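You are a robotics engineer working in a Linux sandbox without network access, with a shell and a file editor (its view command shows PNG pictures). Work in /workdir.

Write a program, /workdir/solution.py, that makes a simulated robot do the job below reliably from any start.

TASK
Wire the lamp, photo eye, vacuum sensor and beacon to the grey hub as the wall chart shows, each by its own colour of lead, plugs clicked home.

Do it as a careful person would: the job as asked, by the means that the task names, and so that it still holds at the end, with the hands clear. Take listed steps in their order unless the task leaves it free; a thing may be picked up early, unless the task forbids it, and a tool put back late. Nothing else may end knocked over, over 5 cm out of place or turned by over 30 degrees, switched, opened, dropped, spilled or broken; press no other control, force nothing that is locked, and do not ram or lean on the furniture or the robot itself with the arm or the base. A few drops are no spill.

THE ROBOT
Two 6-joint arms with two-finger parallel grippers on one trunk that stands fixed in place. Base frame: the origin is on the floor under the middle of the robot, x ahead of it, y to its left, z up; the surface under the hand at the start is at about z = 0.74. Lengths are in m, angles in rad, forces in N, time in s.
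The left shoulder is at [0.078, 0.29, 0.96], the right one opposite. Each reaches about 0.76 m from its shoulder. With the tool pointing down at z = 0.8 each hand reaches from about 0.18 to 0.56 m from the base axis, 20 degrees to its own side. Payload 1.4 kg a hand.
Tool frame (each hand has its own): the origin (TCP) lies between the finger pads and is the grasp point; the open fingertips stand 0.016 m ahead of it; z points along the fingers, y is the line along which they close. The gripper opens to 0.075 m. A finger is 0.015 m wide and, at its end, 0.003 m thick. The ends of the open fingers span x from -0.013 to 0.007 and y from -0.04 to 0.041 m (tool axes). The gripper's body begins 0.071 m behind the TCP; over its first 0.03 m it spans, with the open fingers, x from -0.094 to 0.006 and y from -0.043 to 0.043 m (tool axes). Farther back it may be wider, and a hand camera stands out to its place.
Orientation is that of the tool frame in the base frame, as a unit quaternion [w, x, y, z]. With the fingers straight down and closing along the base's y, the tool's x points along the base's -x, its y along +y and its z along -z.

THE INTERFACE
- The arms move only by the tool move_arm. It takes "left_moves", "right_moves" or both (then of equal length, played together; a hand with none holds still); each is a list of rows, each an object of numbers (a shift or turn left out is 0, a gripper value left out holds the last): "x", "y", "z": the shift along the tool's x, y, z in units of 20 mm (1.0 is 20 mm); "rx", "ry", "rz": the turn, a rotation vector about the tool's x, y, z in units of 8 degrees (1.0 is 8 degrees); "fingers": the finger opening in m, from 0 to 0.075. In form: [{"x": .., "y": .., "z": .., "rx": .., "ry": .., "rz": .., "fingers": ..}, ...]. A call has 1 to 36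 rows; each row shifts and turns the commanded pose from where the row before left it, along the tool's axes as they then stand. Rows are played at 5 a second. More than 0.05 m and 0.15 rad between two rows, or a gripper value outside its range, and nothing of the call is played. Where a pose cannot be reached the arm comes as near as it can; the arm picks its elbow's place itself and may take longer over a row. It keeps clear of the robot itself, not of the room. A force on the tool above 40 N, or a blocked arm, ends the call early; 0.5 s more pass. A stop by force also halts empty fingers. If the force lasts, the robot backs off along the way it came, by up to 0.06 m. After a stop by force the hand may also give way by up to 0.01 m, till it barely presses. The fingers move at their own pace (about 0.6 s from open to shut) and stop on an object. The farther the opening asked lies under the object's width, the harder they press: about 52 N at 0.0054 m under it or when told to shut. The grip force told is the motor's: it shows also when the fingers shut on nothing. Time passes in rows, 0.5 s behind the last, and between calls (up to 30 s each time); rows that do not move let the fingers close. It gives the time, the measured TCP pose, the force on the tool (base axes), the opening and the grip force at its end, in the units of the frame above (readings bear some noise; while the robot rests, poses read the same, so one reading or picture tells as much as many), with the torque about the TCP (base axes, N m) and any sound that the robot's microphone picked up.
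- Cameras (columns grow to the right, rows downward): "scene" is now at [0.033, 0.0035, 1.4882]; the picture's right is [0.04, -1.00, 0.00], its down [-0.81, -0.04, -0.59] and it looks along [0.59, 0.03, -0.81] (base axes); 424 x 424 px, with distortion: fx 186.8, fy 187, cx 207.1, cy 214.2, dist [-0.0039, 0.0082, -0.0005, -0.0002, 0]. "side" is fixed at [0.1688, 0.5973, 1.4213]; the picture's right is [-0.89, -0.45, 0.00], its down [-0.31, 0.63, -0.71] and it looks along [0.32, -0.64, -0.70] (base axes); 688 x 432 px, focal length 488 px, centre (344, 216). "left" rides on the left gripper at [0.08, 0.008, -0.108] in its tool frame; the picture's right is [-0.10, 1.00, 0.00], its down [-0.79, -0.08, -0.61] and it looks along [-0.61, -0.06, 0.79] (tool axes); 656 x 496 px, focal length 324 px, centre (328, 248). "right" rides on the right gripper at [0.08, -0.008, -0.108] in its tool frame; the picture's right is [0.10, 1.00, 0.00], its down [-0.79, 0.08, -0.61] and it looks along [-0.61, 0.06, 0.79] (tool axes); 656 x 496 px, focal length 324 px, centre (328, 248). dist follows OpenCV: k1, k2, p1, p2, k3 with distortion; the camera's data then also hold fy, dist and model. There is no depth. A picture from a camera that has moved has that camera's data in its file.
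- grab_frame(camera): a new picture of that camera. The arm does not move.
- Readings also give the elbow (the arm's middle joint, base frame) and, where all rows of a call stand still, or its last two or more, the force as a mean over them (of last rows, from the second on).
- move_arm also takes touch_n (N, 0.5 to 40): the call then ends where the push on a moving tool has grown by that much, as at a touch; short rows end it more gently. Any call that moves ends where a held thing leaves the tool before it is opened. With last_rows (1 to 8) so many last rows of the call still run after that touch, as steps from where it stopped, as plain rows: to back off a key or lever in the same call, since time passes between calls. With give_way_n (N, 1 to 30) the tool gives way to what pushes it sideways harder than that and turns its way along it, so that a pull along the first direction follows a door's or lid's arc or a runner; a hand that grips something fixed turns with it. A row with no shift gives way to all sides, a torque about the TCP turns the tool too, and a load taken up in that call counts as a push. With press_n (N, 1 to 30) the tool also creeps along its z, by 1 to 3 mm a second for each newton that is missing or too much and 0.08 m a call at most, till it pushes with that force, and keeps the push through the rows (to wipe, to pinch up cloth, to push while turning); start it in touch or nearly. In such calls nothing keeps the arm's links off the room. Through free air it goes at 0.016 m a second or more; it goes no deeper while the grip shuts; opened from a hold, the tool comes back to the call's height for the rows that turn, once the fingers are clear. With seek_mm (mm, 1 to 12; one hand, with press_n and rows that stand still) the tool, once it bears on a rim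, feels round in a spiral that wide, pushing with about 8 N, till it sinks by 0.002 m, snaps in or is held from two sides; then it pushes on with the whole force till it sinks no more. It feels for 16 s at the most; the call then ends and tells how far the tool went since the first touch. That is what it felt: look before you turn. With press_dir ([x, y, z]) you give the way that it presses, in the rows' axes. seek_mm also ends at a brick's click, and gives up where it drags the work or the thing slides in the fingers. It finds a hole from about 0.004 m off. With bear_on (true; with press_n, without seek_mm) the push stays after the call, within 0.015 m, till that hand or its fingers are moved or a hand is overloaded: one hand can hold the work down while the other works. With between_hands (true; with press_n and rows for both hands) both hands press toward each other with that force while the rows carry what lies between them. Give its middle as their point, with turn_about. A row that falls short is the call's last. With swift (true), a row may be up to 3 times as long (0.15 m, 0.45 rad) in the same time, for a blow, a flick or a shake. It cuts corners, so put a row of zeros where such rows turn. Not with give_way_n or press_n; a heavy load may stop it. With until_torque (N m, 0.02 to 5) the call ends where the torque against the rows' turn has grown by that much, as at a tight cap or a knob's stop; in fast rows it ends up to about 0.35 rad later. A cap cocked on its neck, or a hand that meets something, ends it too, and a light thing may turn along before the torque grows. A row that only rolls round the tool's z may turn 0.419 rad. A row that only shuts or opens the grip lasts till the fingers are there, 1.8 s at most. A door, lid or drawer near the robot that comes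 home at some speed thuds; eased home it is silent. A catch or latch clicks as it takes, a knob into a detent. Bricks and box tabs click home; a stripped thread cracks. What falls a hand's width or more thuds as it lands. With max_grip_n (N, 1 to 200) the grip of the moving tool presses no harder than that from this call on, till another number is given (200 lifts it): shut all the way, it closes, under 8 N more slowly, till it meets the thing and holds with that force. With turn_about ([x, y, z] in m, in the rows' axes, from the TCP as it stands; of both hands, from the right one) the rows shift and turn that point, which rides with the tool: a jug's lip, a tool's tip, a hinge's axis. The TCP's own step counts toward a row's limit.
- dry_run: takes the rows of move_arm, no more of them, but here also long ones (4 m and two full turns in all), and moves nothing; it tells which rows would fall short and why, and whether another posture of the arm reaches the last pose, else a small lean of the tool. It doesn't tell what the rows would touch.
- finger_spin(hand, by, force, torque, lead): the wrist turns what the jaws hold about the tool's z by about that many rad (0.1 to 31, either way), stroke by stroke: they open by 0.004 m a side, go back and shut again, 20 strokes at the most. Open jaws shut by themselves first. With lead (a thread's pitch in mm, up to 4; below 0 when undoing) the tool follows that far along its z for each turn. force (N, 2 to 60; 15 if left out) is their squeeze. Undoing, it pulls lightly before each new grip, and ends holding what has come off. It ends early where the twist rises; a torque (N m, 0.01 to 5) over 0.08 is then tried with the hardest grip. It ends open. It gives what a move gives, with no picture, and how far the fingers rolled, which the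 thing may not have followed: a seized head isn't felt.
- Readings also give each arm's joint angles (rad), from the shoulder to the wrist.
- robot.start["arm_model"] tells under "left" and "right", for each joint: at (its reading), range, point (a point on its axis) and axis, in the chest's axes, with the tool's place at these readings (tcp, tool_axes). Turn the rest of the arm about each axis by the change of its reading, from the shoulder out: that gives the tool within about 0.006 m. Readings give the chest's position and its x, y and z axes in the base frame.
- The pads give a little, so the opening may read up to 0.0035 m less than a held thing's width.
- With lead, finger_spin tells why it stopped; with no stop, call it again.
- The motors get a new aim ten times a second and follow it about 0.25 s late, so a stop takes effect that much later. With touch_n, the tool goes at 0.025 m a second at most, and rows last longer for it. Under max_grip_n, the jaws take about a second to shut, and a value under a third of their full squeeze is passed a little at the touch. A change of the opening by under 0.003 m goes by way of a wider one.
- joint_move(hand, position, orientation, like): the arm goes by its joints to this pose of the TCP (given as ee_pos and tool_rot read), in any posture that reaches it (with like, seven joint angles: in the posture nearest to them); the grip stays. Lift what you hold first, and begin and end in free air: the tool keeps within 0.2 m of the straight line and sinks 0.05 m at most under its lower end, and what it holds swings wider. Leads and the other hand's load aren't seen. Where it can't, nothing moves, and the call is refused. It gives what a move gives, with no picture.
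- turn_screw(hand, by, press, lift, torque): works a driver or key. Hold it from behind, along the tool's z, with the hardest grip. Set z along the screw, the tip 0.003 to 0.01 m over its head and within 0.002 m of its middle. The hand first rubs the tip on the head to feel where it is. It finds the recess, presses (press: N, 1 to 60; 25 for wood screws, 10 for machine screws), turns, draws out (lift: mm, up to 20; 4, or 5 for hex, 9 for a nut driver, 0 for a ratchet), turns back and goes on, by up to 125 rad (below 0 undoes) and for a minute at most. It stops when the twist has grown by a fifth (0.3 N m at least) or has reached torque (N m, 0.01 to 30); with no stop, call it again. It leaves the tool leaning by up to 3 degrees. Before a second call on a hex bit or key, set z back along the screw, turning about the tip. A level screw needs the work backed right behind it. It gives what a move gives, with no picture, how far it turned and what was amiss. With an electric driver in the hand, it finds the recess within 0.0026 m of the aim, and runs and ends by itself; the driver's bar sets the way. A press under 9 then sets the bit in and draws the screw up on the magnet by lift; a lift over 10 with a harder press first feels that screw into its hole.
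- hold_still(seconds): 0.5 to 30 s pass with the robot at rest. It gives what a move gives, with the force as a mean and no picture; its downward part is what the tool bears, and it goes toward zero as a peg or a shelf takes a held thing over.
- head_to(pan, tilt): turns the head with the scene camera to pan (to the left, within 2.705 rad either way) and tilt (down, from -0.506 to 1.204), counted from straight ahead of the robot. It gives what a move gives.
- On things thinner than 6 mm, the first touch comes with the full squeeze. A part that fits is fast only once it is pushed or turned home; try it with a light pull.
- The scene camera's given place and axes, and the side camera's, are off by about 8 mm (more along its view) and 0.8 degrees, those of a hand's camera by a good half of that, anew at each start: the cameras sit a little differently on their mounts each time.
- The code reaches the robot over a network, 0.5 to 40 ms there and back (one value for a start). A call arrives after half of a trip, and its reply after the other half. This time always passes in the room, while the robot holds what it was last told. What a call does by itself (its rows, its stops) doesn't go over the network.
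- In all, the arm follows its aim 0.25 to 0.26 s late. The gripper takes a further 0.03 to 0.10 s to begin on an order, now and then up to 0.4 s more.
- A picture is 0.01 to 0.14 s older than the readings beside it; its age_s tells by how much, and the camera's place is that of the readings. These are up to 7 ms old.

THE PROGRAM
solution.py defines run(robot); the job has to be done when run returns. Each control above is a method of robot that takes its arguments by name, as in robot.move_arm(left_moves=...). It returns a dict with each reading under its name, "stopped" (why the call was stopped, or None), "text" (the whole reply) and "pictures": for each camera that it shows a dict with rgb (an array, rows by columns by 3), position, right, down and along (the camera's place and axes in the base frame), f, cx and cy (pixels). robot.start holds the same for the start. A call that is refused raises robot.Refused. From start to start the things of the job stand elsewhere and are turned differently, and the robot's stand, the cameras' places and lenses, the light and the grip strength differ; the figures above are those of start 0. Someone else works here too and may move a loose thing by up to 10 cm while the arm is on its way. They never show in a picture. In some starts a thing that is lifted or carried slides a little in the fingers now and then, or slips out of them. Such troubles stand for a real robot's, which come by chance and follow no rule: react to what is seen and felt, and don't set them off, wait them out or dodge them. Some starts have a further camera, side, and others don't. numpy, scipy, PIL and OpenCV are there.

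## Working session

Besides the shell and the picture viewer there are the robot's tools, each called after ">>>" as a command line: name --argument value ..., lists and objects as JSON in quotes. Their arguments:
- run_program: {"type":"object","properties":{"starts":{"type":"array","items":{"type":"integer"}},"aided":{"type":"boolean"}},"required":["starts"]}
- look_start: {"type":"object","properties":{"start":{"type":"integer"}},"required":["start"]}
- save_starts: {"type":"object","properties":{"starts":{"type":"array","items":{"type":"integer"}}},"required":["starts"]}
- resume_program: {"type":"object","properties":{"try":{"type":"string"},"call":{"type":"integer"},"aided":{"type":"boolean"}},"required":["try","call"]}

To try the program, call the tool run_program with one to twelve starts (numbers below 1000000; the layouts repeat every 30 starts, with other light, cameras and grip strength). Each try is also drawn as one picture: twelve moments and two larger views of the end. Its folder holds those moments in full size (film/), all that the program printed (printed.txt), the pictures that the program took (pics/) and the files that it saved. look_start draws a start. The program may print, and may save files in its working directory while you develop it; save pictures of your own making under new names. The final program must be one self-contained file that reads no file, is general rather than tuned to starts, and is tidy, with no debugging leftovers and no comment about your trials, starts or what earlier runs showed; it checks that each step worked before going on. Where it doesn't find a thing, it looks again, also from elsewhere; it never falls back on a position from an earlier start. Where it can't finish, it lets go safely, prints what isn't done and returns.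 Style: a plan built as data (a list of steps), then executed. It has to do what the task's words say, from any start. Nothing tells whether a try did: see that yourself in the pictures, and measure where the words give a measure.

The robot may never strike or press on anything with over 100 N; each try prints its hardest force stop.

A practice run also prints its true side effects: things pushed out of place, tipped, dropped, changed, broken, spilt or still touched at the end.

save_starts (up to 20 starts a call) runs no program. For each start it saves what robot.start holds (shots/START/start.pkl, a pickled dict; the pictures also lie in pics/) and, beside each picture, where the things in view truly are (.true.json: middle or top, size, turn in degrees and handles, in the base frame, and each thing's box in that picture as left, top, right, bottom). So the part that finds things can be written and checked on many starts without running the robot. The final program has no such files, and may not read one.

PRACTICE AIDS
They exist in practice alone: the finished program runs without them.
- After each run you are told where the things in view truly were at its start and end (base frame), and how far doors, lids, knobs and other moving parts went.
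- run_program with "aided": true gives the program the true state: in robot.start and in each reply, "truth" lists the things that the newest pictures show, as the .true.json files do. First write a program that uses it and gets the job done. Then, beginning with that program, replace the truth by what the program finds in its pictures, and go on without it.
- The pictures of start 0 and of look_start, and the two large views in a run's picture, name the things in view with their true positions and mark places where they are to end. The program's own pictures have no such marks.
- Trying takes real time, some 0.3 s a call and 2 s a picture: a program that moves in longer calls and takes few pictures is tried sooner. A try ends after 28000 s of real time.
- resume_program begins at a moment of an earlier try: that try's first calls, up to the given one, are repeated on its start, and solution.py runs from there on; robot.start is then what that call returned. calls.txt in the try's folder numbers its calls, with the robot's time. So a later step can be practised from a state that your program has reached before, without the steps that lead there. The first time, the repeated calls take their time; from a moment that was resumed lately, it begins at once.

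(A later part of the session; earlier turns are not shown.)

```bash
cd /workdir; wc -l src/*; cat src/f_job.py
```

```text
   199 src/a_core.py
   373 src/b_vision.py
   227 src/c_world.py
   316 src/d_arm.py
   265 src/e_job.py
   601 src/f_job.py
  1981 total


# ---------------------------------------------------------------- the job

PORTS, DEVICES = ("X1", "X2", "X3", "X4"), ("lamp", "eye", "vacuum", "beacon")
SURVEY_VIEWS = 10
MOST_STEPS, MOST_SETBACKS, MOST_GRASPS, MOST_STROKES, MOST_SWINGS, MOST_SECONDS = 45, 8, 10, 6, 6, 4000
SHIFTING_COST, DRAGGING_COST = 4.3, 8.8


class Wiring:
    def __init__(self, robot):
        self.bench = Bench()
        self.arms = [Arm(robot, hand, self.bench) for hand in SIDE]
        self.arms[0].other, self.arms[1].other = self.arms[::-1]
        self.last_known = {}
        self.tried = []

    @property
    def holder(self):
        return next((arm for arm in self.arms if arm.held), None)

    def arm(self, hand):
        return self.arms[list(SIDE).index(hand)]

    def missing(self):
        return [(colour, name) for colour, ends in self.bench.chart.items() for name in ends if name not in self.bench.plugged]

    # ---- getting to know the bench

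    def find_row(self):
        for x, arm in itertools.product((0.33, 0.26, 0.4, 0.3, 0.36), self.arms):
            if arm.sighting_count() == 0:
                known = bool(self.bench.calibration.sightings)
                with suppress(Setback):
                    arm.look_at(self.bench.hub * [known, 1, 1] + [x - 0.33 * known, -0.07 * SIDE[arm.hand], 0], 0.29)
        if not all(arm.sighting_count() for arm in self.arms):
            raise Setback("the row of sockets is not found")

    def calibrate(self, hand):
        """Find the camera's mount over the bare table, then the arm's errors from unlike views of the row."""
        arm = self.arm(hand)
        arm.other.park()
        best = 0
        for across in (0.22, 0.1, 0.3):
            above = np.array([min(self.bench.hub[0] + 0.1, 0.47), self.bench.hub[1] - across * SIDE[hand], 0.88])
            with suppress(Setback):
                arm.travel(arm.joints_for(above, FINGERS_DOWN))
            shots = []
            for width in (0.012, 0.04, OPEN):
                arm.grip(width)
                shots.append((arm.picture(), arm.width))
            mount, share = fit_mount(hand, shots)
            if share > best:
                best, self.bench.calibration.mounts[hand] = share, mount
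            if best > 0.6:
                break
        target = self.bench.hub + [0.02, -0.04 * SIDE[hand], 0]
        visited = [arm.joints]
        while arm.sighting_count() < SURVEY_VIEWS:
            if len(visited) > 3 * SURVEY_VIEWS:
                raise Setback(f"the {hand} camera does not make out the sockets")
            q, _ = arm.viewpoints(target, [0.22, 0.29], [0.15, 0.45, 0.8])
            novelty = norm(q[:, None] - np.array(visited)).min(1)
            visited.append(q[np.argmax(novelty - 0.45 * norm(q - arm.joints))])
            with suppress(Setback):
                arm.travel(visited[-1])
                self.bench.note(arm.look(learn=True))

    def read_chart(self):
        middle = np.array([self.bench.hub[0] + WALL_BEHIND, self.bench.hub[1], 0.93])
        labels = {colour: [] for colour in COLOURS}
        for rises, arm, k in itertools.product(((0.05, -0.07), (0, -0.11), (0.1, -0.04)), self.arms, (0, 1)):
            with suppress(Setback):
                arm.other.park()
                q, _ = arm.viewpoints(middle + rises[k] * UP, [0.32, 0.38], [0.9, 1.1, 1.3])
                R = forward(arm.hand, q)[1]
                arm.travel(q[np.argmin(arm.effort(q) - 2 * (R @ CLEAR_SIGHT)[:, 0] + 2 * abs(R[:, 2, 1]))], OPEN)
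                view = arm.look()
                for colour in COLOURS:
                    labels[colour] += chart_labels(view, middle, colour)
            if all(labels.values()):
                ports, devices = (read_words([[pair[end] for pair in pairs] for pairs in labels.values()], words)
                                  for end, words in enumerate((PORTS, DEVICES)))
                if ports and devices:
                    self.bench.chart = dict(zip(COLOURS, zip(ports, devices)))
                    return
        raise Setback("the wall chart cannot be read")

    def look_down_on(self, place, distance=0.26):
        """A view of a place by the hand that gets the better one."""
        def cost(arm):
            with suppress(Setback):
                return arm.best_viewpoint(place, distance)[0]
            return np.inf

        for arm in sorted(self.arms, key=cost):
            with suppress(Setback):
                return arm.look_at(place, distance)
        raise Setback("neither camera can get a view")

    def inspect(self):
        """Look whether a socket that was filled shows its hole again."""
        bench = self.bench
        unseen = [name for name in ROW if name in bench.plugged]
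        while unseen:
            view = self.look_down_on(bench.sockets[unseen.pop(0)] - [0, 0.06, 0])
            spots = ring_spots(view)
            for name, colour in list(bench.plugged.items()):
                socket = bench.sockets[name]
                if (norm(view.on_level(spots, socket[2]) - socket) < 0.008).any():
                    bench.note_unplugged(name)
                    self.last_known[colour] = socket
                if name in unseen and (name not in bench.plugged or stands_at(view, colour, socket)):
                    unseen.remove(name)

    # ---- picking a plug up

    def search(self, colour):
        """Look for loose plugs of a colour that lie flat: where they last were, then all over the table."""
        hub = self.bench.hub * [1, 1, 0] + TABLE * UP
        places = [self.last_known[colour] * [1, 1, 0] + TABLE * UP] if colour in self.last_known else []
        places += [plug.centre for plug in self.bench.lying if plug.colour == colour]
        scan = [hub + [x, y, 0] for x in (0.03, 0.2) for y in (0, 0.17, -0.17, 0.34, -0.34)]
        scan = [place for place in scan if all(norm(place - self.bench.sockets[name]) < LOOP_LENGTH
                                               for name, lead in self.bench.plugged.items() if lead == colour)]
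        places += sorted(scan, key=lambda place: norm(place - (places or [hub])[0]))
        suspects = 0
        while places:
            with suppress(Setback):
                view = self.look_down_on(places.pop(0))
                if plugs := [plug for plug in self.bench.note(view) if plug.colour == colour]:
                    return plugs
                if suspects < 3 and len(thick := self.bench.plug_places(view, colour)) > 2:
                    self.last_known[colour] = thick[norm(thick - np.median(thick, 0)).argmin()]
                    places.insert(0, self.last_known[colour] + [0.05 * suspects, 0, 0])
                    suspects += 1
        return []

    def doubt(self, grasp):
        """A cost for grasps like those that were tried before."""
        return sum(1 + (old.arm is grasp.arm) + (old.along == grasp.along) for old in self.tried
                   if norm(old.plug.centre - grasp.plug.centre) < 0.012)

    def pick(self, colour, sockets):
        plugs, options = self.search(colour), []
        for arm, passing in passing_costs(self.arms, sockets).items():
            for plug, (opening, tight) in itertools.product(plugs, ((PICK_OPENING, 0), (0.021, 0.5))):
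                # The other plug is dragged along with this one, and must not end up against the row.
                tight += sum(35 * np.clip(self.bench.hub[0] + 0.1 - other.centre[0], 0, 0.06) for other in plugs
                             if other.centre[0] < plug.centre[0])
                ways = [(along, with_turning(passing, arm, plug), extra) for along, extra in ((FRONT_GRIP, 0), (0.0145, 0.6))]
                for along, angles, extra in ways + [(along, SHIFTING_ANGLES, SHIFTING_COST) for along in (0.003, -0.006)]:
                    grasp = table_grasp(arm, plug, along, angles, opening)
                    grasp.cost += extra + tight + 10 * clutter(self.bench, plug, along, opening) + self.doubt(grasp)
                    options.append(grasp)
        grasp = min(options, key=lambda option: option.cost, default=None)
        if grasp:
            self.last_known[colour] = grasp.plug.centre
        if not grasp or grasp.cost > DRAGGING_COST:
            return self.drag(colour)
        self.tried.append(grasp)
        arm, (p, R) = grasp.arm, grasp.pose()

        def look_again(view, place_spread):
            plug, share = track_plug(view, grasp.plug, 0.012, 0.2, place_spread, LYING_SPREADS[1])
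            if share < 0.45:
                raise Setback(f"the {colour} plug is no longer where it was")
            grasp.plug = plug
            return grasp.pose()

        spread = LYING_SPREADS[0]
        if grasp.angle > 0 or abs(grasp.roll) > 0.2:
            p, R = look_again(arm.look_at(grasp.plug.centre, 0.22, R), spread)
            spread = [0.001, 0.001, 0.004]
        self.hover(grasp)
        p, R = look_again(arm.look(), spread)
        self.descend(grasp)
        if not arm.take(grasp.plug):
            raise Setback(f"the fingers did not close on the {colour} plug alone")
        self.bench.lying = [plug for plug in self.bench.lying if norm(plug.centre - grasp.plug.centre) > 0.01]
        arm.slide(lifted(p, R), R, 0.015, rest=1)
        return arm.check_held(arm.look())

    @staticmethod
    def hover(grasp):
        arm, (p, R) = grasp.arm, grasp.pose()
        arm.other.park()
        arm.travel(arm.joints_for(lifted(p, R), R), grasp.opening, rest=0)
        arm.slide(p - 0.025 * R[:, 2], R, 0.02, rest=1)

    @staticmethod
    def descend(grasp):
        arm, (p, R) = grasp.arm, grasp.pose()
        arm.settle(p - 0.02 * R[:, 2], R, 0.002, R[:, 2], 0.007)
        arm.settle(p + 0.0055 * UP, R, 0.0013, UP, 0.002)
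        arm.settle(p + 0.0005 * UP, R, 0.001, UP, 0.001, steps=1)
        if arm.pose[0][2] - p[2] > 0.003:
            arm.shift(-0.005 * UP)
        if norm(arm.pose[0] - p) > 0.006:
            raise Setback("the fingers have come down on something")

    def drag(self, colour):
        """Pinch the lead near a loose plug that cannot be picked up as it lies, and draw it into the open."""
        bench = self.bench
        end = self.last_known.get(colour, bench.hub) * [1, 1, 0] + TABLE * UP
        view = self.look_down_on(np.array([np.clip(end[0], bench.hub[0] + 0.04, 0.58), end[1], TABLE]))
        plugs = [plug for plug in bench.note(view) if plug.colour == colour]
        places, directions = find_cable(view, colour)
        pieces = [Plug(colour, places[k], directions[k]) for k in np.flatnonzero(bench.in_the_open(view, places))]
        pieces += [Plug(colour, plug.centre - 0.026 * plug.axis - 0.002 * UP, plug.axis) for plug in plugs]
        options = []
        for piece, arm, (opening, tight) in itertools.product(pieces, self.arms, ((0.022, 0), (PINCH_OPENING, 0.6))):
            grasp = table_grasp(arm, piece, 0, PINCHING_ANGLES, opening)
            grasp.cost += tight + 40 * norm(piece.centre - end) + self.doubt(grasp)
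            options.append(grasp)
        grasp = min(options, key=lambda option: option.cost, default=None)
        if not grasp or not np.isfinite(grasp.cost):
            self.tried.clear()
            raise Setback(f"the {colour} lead offers no hold")
        self.tried.append(grasp)
        arm, (p, R) = grasp.arm, grasp.pose()
        goals = np.transpose(grid(bench.hub[0] + np.arange(0.08, 0.2, 0.02), np.arange(-0.3, 0.31, 0.03), [TABLE]))
        costs = arm.effort(arm.joints_for(p + goals - end, R)) + 4 * abs(goals[:, 1]) + 10 * abs(norm(goals - end) - 0.08)
        costs += 100 * np.maximum(0.01 - arm.room(arm.joints_for(p + goals - end, R), PICK_OPENING).min(-1), 0)
        costs += 6 * abs(goals[:, 0] - min(bench.hub[0] + 0.14, 0.5)) + [crowding(bench, goal, colour) for goal in goals]
        way = goals[costs.argmin()] - end
        self.hover(grasp)
        self.descend(grasp)
        arm.grip(0)
        high = p + np.clip(norm(grasp.plug.centre - end), 0.05, 0.1) * UP
        share = arm.draw([(place, R) for place in np.linspace(high, high + way, 5)], 0.013) / 5
        arm.slide(arm.pose[0] * [1, 1, 0] + (p[2] + 0.006) * UP, R)
        self.last_known[colour] = end + share * way
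        self.let_go(arm)

    def put_down(self, arm, sockets):
        if grasp := plan_laying(arm, sockets, len(self.tried)):
            p, R = grasp.pose()
            arm.other.park()
            arm.travel(arm.joints_for(lifted(p, R), R), rest=0)
            ends = p + (arm.held.centre + np.outer([-0.02, PIN_END], arm.held.axis)) @ R.T
            arm.slide(p + max(TABLE + 0.003 - ends[:, 2].min(), 0) * UP, R, rest=1)
        self.let_go(arm)

    def let_go(self, arm):
        if arm.held:
            self.last_known[arm.held.colour] = arm.pose[0]
        arm.held = None
        if arm.width < RELEASE_OPENING - 0.004:
            arm.grip(RELEASE_OPENING)
        p, R = arm.pose
        arm.slide(p - 0.025 * R[:, 2], R)
        arm.slide(lifted(p + 0.03 * UP, R), R, 0.02)

    # ---- passing it to the other hand

    def pass_over(self, giver, posture, along, angle, closing):
        taker, planned = giver.other, giver.held

        def taking_pose(plug):
            R = grasp_axes(plug.axis, unit(closing - plug.axis * (plug.axis @ closing)), angle)
            return plug.centre + along * plug.axis - R @ PAD, R

        taker.park()
        giver.travel(posture)
        giver.check_held(giver.look(learn=True))
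        if norm(giver.held.centre - planned.centre) > 0.004 or giver.held.axis @ planned.axis < 0.985:
            raise Setback("the plug has slid in the fingers")
        p, R = taking_pose(giver.held.moved(*giver.pose))
        above, behind, close, _ = taking_way(p, R)
        taker.travel(taker.joints_for(above, R), TAKE_OPENING, rest=0)
        try:
            taker.slide(behind, R, 0.02)
            best, plug = 0, None
            for aside in (0, 1, -1):
                taker.slide(close + 0.009 * aside * R[:, 1], R @ turn([0.14 * aside, 0, 0]), rest=1)
                found, share = find_offered(taker.look(), giver.held.moved(*giver.pose))
                if share > best:
                    best, plug = share, found
                if best > 0.78:
                    break
            if best < 0.45 or giver.width < GRIP_RANGE[0]:
                raise Setback(f"the {taker.hand} camera does not make out the offered plug")
            p, R = taking_pose(plug)
            taker.settle(p - 0.014 * R[:, 2], R, 0.003, R[:, 2], 0.006)
            taker.settle(p, R, 0.0011, R[:, 1], 0.001)
            if not taker.take(plug) and taker.width > GRIP_RANGE[1]:
                taker.grip(TAKE_OPENING)
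                taker.settle(p - 0.004 * plug.axis, R, 0.0011, R[:, 1], 0.001)
                taker.take(plug.moved(-0.002 * plug.axis, np.eye(3)))
            if not taker.held:
                raise Setback(f"the {taker.hand} fingers did not close on the plug alone")
        except Setback:
            taker.grip(TAKE_OPENING)
            taker.slide(behind, R)
            taker.slide(above, R, 0.02)
            raise
        giver.held = None
        giver.grip(RELEASE_OPENING)
        p, R = giver.pose
        giver.slide(p - WITHDRAWAL * R[:, 2], R, 0.015)
        giver.park()

    # ---- seating it

    def seat(self, arm, name, R):
        bench = self.bench

        def over(place, height):
            axes = Rotation.align_vectors([-UP], [R @ arm.held.axis])[0].as_matrix() @ R
            return place + (PIN_END + height) * UP - axes @ arm.held.centre, axes

        def look():
            view = arm.look(learn=True)
            arm.check_held(view)
            if (R @ arm.held.axis)[2] > -0.98:
                raise Setback("the plug has turned in the fingers")
            return find_ring(view, bench.sockets[name], 0.008)

        arm.other.park()
        above = [arm.joints_for(*over(bench.sockets[name], height)) for height in (0.1, 0.075, 0.05)]
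        arm.travel(next((q for q in above if arm.margin(q) > 0.07), above[-1]), rest=0)
        arm.slide(*over(bench.sockets[name], 0.04), 0.016)
        sight = unit(R @ (arm.held.centre - nominal_mount(arm.hand)[0]))
        aside = unit(R[:, 0] * [1, 1, 0]) * (-0.02 if sight[2] < -0.93 else 0)
        for offset in (aside, 0.018 * R[:, 1], -0.018 * R[:, 1]):
            arm.slide(*over(bench.sockets[name] + offset, 0.02), 0.016, rest=1)
            if (ring := look()) is not None:
                break
        else:
            ring = bench.sockets[name]
        for reach, doubt in ((0.009, 0), (0.012, 0.002), (0.012, -0.002)):
            arm.settle(*over(ring, 0.009), 0.002, UP, 0.004)
            if (closer := look()) is not None:
                ring = closer
            del bench.heard["snap"]
            hole = ring + doubt * R[:, arm.setbacks % 2] * [1, 1, 0]
            arm.settle(*over(hole, 0.0025), 0.0007, UP, 0.0015)
            arm.settle(*over(hole, -0.004), 0.001, UP, 0.002, steps=2)
            if not self.push_home(arm, ring):
                arm.rub(*over(ring, 0), reach, arm.held.centre + PIN_END * arm.held.axis)
                self.push_home(arm, ring)
            if "snap" in bench.heard:
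                bench.plugged[name] = colour = arm.held.colour
                self.tried.clear()
                self.last_known.pop(colour, None)
                if bench.cramped and bench.narrow(name) and abs(angle := turn_wanted(arm, arm.joints, name)) > 0.3:
                    self.twist(arm, angle)
                arm.held = None
                return self.let_go(arm)
            arm.slide(*over(ring, 0.016))
            arm.anchor()
        arm.setbacks += 2
        raise Setback(f"the plug does not click home in {name}")

    def push_home(self, arm, ring):
        """Push the plug in harder and harder, and tell whether it clicked."""
        collar = arm.held.centre + SEATED * arm.held.axis
        for push in PUSHES:
            arm.exert(push, collar)
            p, R = arm.pose
            if "snap" in self.bench.heard or (push > PUSHES[0] and (p + R @ collar - ring)[2] > 0.005):
                break
        arm.exert(0, collar)
        return "snap" in self.bench.heard

    @staticmethod
    def twist(arm, angle):
        """Turn a plug in its socket, stroke by stroke."""
        poses, at = plan_stroke(arm, np.sign(angle))
        steps = round(10 * abs(angle))
        for stroke in range(MOST_STROKES):
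            if stroke:
                start = max(0, at - min(steps, 8))
                arm.grip(RELEASE_OPENING)
                arm.sweep(poses[start:at][::-1])
                arm.settle(*poses[start], 0.002, UP, 0.002, steps=3)
                arm.grip(0)
                at = start
            if ahead := poses[at + 1:at + 1 + steps]:
                arm.sweep(ahead)
            at, steps = at + len(ahead), steps - len(ahead)
            if steps < 2 or at < 2:
                break

    def take_seated(self, name):
        """Take hold of the plug in a socket, and tell with which arm."""
        bench = self.bench
        colour, socket = bench.plugged.pop(name), bench.sockets[name]
        held = plug_in_hand(colour, 0, REAR_GRIP)
        (cost, R), arm = min(((seating_pose(arm, held, name), arm) for arm in self.arms), key=lambda option: option[0][0])
        bench.plugged[name] = colour
        if not np.isfinite(cost):
            raise Setback(f"the plug in {name} is out of reach")
        plug = Plug(colour, socket + (SEATED + 0.002) * UP, -UP)
        p = plug.centre - R @ held.centre
        arm.other.park()
        arm.travel(arm.joints_for(p + 0.09 * UP, R), TAKE_OPENING, rest=0)
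        arm.slide(p + 0.035 * UP, R, rest=1)
        found, share = track_plug(arm.look(learn=True), plug, 0.008, 0, [0.0015, 0.0015, 0.003], [0.01] * 3)
        plug = found if share > 0.6 else plug
        p = plug.centre - R @ held.centre
        arm.settle(p + 0.025 * UP, R, 0.002, UP, 0.006)
        arm.settle(p, R, 0.0013, UP, 0.002)
        if not arm.take(plug):
            raise Setback(f"the fingers did not close on the plug in {name} alone")
        return arm

    def press_again(self, name):
        """Push home a plug that may have come loose in its socket."""
        del self.bench.heard["snap"]
        arm = self.take_seated(name)
        if self.push_home(arm, self.bench.sockets[name]):
            self.bench.heard -= Counter(pop=1)
        arm.held = None
        self.let_go(arm)

    def hang_out(self, name):
        """Unplug a lead whose other plug is not to be had, and lay it out afresh."""
        self.tried.clear()
        bench, arm = self.bench, self.take_seated(name)
        p, R = arm.pose
        arm.slide(p + 0.07 * UP, R, 0.008, rest=1)
        if arm.pose[0][2] < p[2] + 0.04:
            raise Setback(f"the plug does not come out of {name}")
        bench.note_unplugged(name)
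        for posture in plan_hanging(arm, bench.sockets[name]):
            arm.travel(posture, rest=6)

    # ---- keeping the leads off the robot

    def loops_on_robot(self):
        """For each lead that reaches the edge of the robot's platform, a place on either strand just short of that."""
        bench = self.bench
        x, y, z = grid([-0.008, 0.002, 0.028], np.arange(-0.42, 0.42, 0.002), np.arange(-0.05, 0.026, 0.005))
        places, count = PLATFORM_EDGE + np.c_[x, y, z], 0
        misses = {colour: np.zeros(len(places)) for colour in COLOURS}
        for across in np.linspace(*np.clip(bench.hub[1] + np.array([-0.25, 0.25]), -0.28, 0.28), 7):
            view = self.look_down_on(PLATFORM_EDGE + [0.02, across, 0], 0.22)
            pixels = view.project(places)
            past_housings = bench.housing_distance(view.on_level(pixels, TABLE + 0.02), ("lamp", "eye")) > 0.008
            shown = view.shows(places) & (past_housings | (x > 0.01)) & ((view.place[0] > PLATFORM_EDGE[0]) | (z >= 0))
            count += shown
            for colour, miss in misses.items():
                gaps = cv2.distanceTransform(1 - view.mask[colour], cv2.DIST_L2, 5)
                np.maximum(miss, shown * sample(gaps, pixels) / view.scale(places), out=miss)
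        loops = []
        for colour, miss in misses.items():
            detour = sum(norm(places - bench.sockets[end] - PLUG_TOP) for end in self.bench.chart[colour])
            lead = (miss < 0.002) & (count > 1) & (detour < LOOP_LENGTH)
            if len(touching := places[lead & (x < 0.01)]):
                strands = places[lead & (x > 0.01)]
                strands = strands[norm(strands[:, None] - touching).min(1) < 0.05]
                for way, choice in itertools.product((1, -1), [strands if len(strands) else touching]):
                    strand = choice[way * choice[:, 1] > (way * choice[:, 1]).max() - 0.016]
                    loops.append((colour, np.array([places[:, 0].max(), *np.median(strand[:, 1:], 0)])))
        return loops

    def swing_away(self, colour, strand):
        pinch = np.minimum(strand - 0.004 * UP, [np.inf, np.inf, PLATFORM_EDGE[2]])
        socket = min((self.bench.sockets[end] for end in self.bench.chart[colour]), key=lambda place: norm(place - pinch))
        cost, arm, poses = min((plan_swinging(arm, pinch, socket) for arm in self.arms), key=lambda plan: plan[0])
        if not np.isfinite(cost):
            raise Setback(f"the {colour} lead is out of reach")
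        p, R = poses[0]
        arm.other.park()
        arm.travel(arm.joints_for(p + 0.07 * UP, R), 0.05, rest=0)
        arm.slide(p + 0.02 * UP, R)
        arm.settle(p, R, 0.003, UP, 0.003, steps=3)
        arm.grip(0)
        if arm.draw(poses, 0.01) == len(poses):
            p, R = poses[-1]
            outward = unit((p - socket) * [1, 1, 0])
            arm.grip(0.008)
            arm.draw([(p + s * outward - min(s, p[2] - socket[2] - 0.04) * UP, R) for s in np.arange(0.008, 0.13, 0.008)], 0.008)
        arm.grip(0.05)
        p, R = arm.pose
        arm.slide(p + 0.07 * UP, R)

    def tidy(self):
        """Turn away the loops of lead that have come to rest on the robot."""
        if not self.bench.cramped:
            return
        for rounds_left in range(MOST_SWINGS, -1, -1):
            with suppress(Setback):
                if not (loops := self.loops_on_robot()):
                    return
                if rounds_left:
                    self.attempt(self.swing_away, *loops[rounds_left % len(loops)])
        print("not done: a lead may still touch the robot")

    # ---- one lead after the other

    def advance(self, colour, sockets):
        """Do the next thing that brings a plug of this colour nearer to one of the sockets."""
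        arm = self.holder
        if arm is None:
            stuck = len(sockets) == 1 and (self.arms[0].setbacks == 4 or len(self.tried) > MOST_GRASPS)
            return self.hang_out(self.bench.partner(*sockets)) if stuck else self.pick(colour, sockets)
        if arm.width < 0.001:
            return self.let_go(arm)
        if arm.width > GRIP_RANGE[0] and arm.setbacks < 3:
            if held_along(arm.held) < 0.008 and arm.held.axis[2] > 0.5:
                options = {name: seating_pose(arm, arm.held, name) for name in sockets}
                name = min(options, key=lambda n: options[n][0] + sockets[n])
                if np.isfinite(options[name][0]):
                    return self.seat(arm, name, options[name][1])
            if passing := plan_passing(arm, sockets):
                return self.pass_over(arm, *passing)
        return self.put_down(arm, sockets) if arm.setbacks < 6 else self.let_go(arm)

    def recover(self):
        """Bring hands that a setback has left among the things up into the clear."""
        for arm in self.arms:
            arm.setbacks += 1
            p, R = arm.pose
            with suppress(Setback):
                if arm.held and self.bench.plugged_distance(p + R @ arm.held.centre) < 0:
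                    arm.held = None
                if arm.held and p[2] < OVER_LEADS - 0.01:
                    arm.slide(p + (OVER_LEADS - p[2]) * UP, R)
                elif not arm.held and (p[2] < TRAVEL_FLOOR + 0.025 or arm.width < GRIP_RANGE[1]):
                    self.let_go(arm)

    def attempt(self, action, *arguments):
        try:
            action(*arguments)
            for arm in self.arms:
                arm.setbacks = 0
        except Setback as setback:
            print(f"setback: {setback}")
            self.recover()

    def reluctance(self, colour, port, device):
        """The cost of beginning with either socket. If cramped, the first is the one on the side of the lead's bend."""
        bench = self.bench
        if not bench.cramped:
            return {port: 0, device: 0.8}
        bend = -sum(plug.axis[1] for plug in [plug for plug in bench.lying if plug.colour == colour] or self.search(colour))
        return dict(zip(sorted((port, device), key=lambda name: -bend * bench.sockets[name][1]), (0, 5)))

    def connect(self, colour, port, device):
        reluctance = self.reluctance(colour, port, device)
        for _ in range(MOST_STEPS):
            sockets = {name: extra for name, extra in reluctance.items() if name not in self.bench.plugged}
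            if not sockets or self.arms[0].setbacks > MOST_SETBACKS or self.arms[0].reply["time"] > MOST_SECONDS:
                break
            self.attempt(self.advance, colour, sockets)
        if self.holder:
            self.attempt(self.put_down, self.holder, {port: 0})
        if self.holder:
            self.attempt(self.let_go, self.holder)
        for arm in self.arms:
            arm.setbacks = 0

    def secure(self, always):
        """Check the seated plugs, if one was heard to pop or in any case. One that popped may still stand in place."""
        bench = self.bench
        if always or "pop" in bench.heard:
            self.attempt(self.inspect)
        for name in list(bench.plugged)[::-1]:
            if "pop" in bench.heard:
                self.attempt(self.press_again, name)
        del bench.heard["pop"]

    def hindrance(self, first, later):
        """How much the loop of a lead, once connected, is in the way of a later lead's plugs and sockets."""
        a, b = (self.bench.sockets[name] for name in self.bench.chart[first])
        detours = [norm(plug.centre - a) + norm(plug.centre - b) for plug in self.bench.lying if plug.colour == later]
        spanned = [dot(self.bench.sockets[name] - a, self.bench.sockets[name] - b) < 0 for name in self.bench.chart[later]]
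        return np.clip((LOOP_LENGTH - np.array(detours)) / 0.1, 0, 1).sum() + 0.4 * sum(spanned)

    def plan_wiring(self):
        """The steps that are still to do, in the order in which the leads hinder each other least."""
        orders = itertools.permutations(dict(self.missing()))
        colours = min(orders, key=lambda order: sum(self.hindrance(*pair) for pair in itertools.combinations(order, 2)))
        steps = [step for colour in colours for step in (("connect", colour, *self.bench.chart[colour]), ("secure", False))]
        return steps and steps + [("tidy",), ("secure", True)]

    def stand_clear(self):
        for arm in self.arms + self.arms[:1]:
            with suppress(Setback):
                arm.park(0.1)

    def execute(self, plan):
        for name, *arguments in plan:
            getattr(self, name)(*arguments)


def run(robot):
    job = Wiring(robot)
    try:
        job.execute([("find_row",), ("calibrate", "right"), ("calibrate", "left"), ("read_chart",)])
        for _ in range(3):
            job.execute(job.plan_wiring())
    except Setback as setback:
        print(f"not finished: {setback}")
    job.stand_clear()
    for colour, name in job.missing():
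        print(f"not done: the {colour} lead is not plugged into {name}")
```

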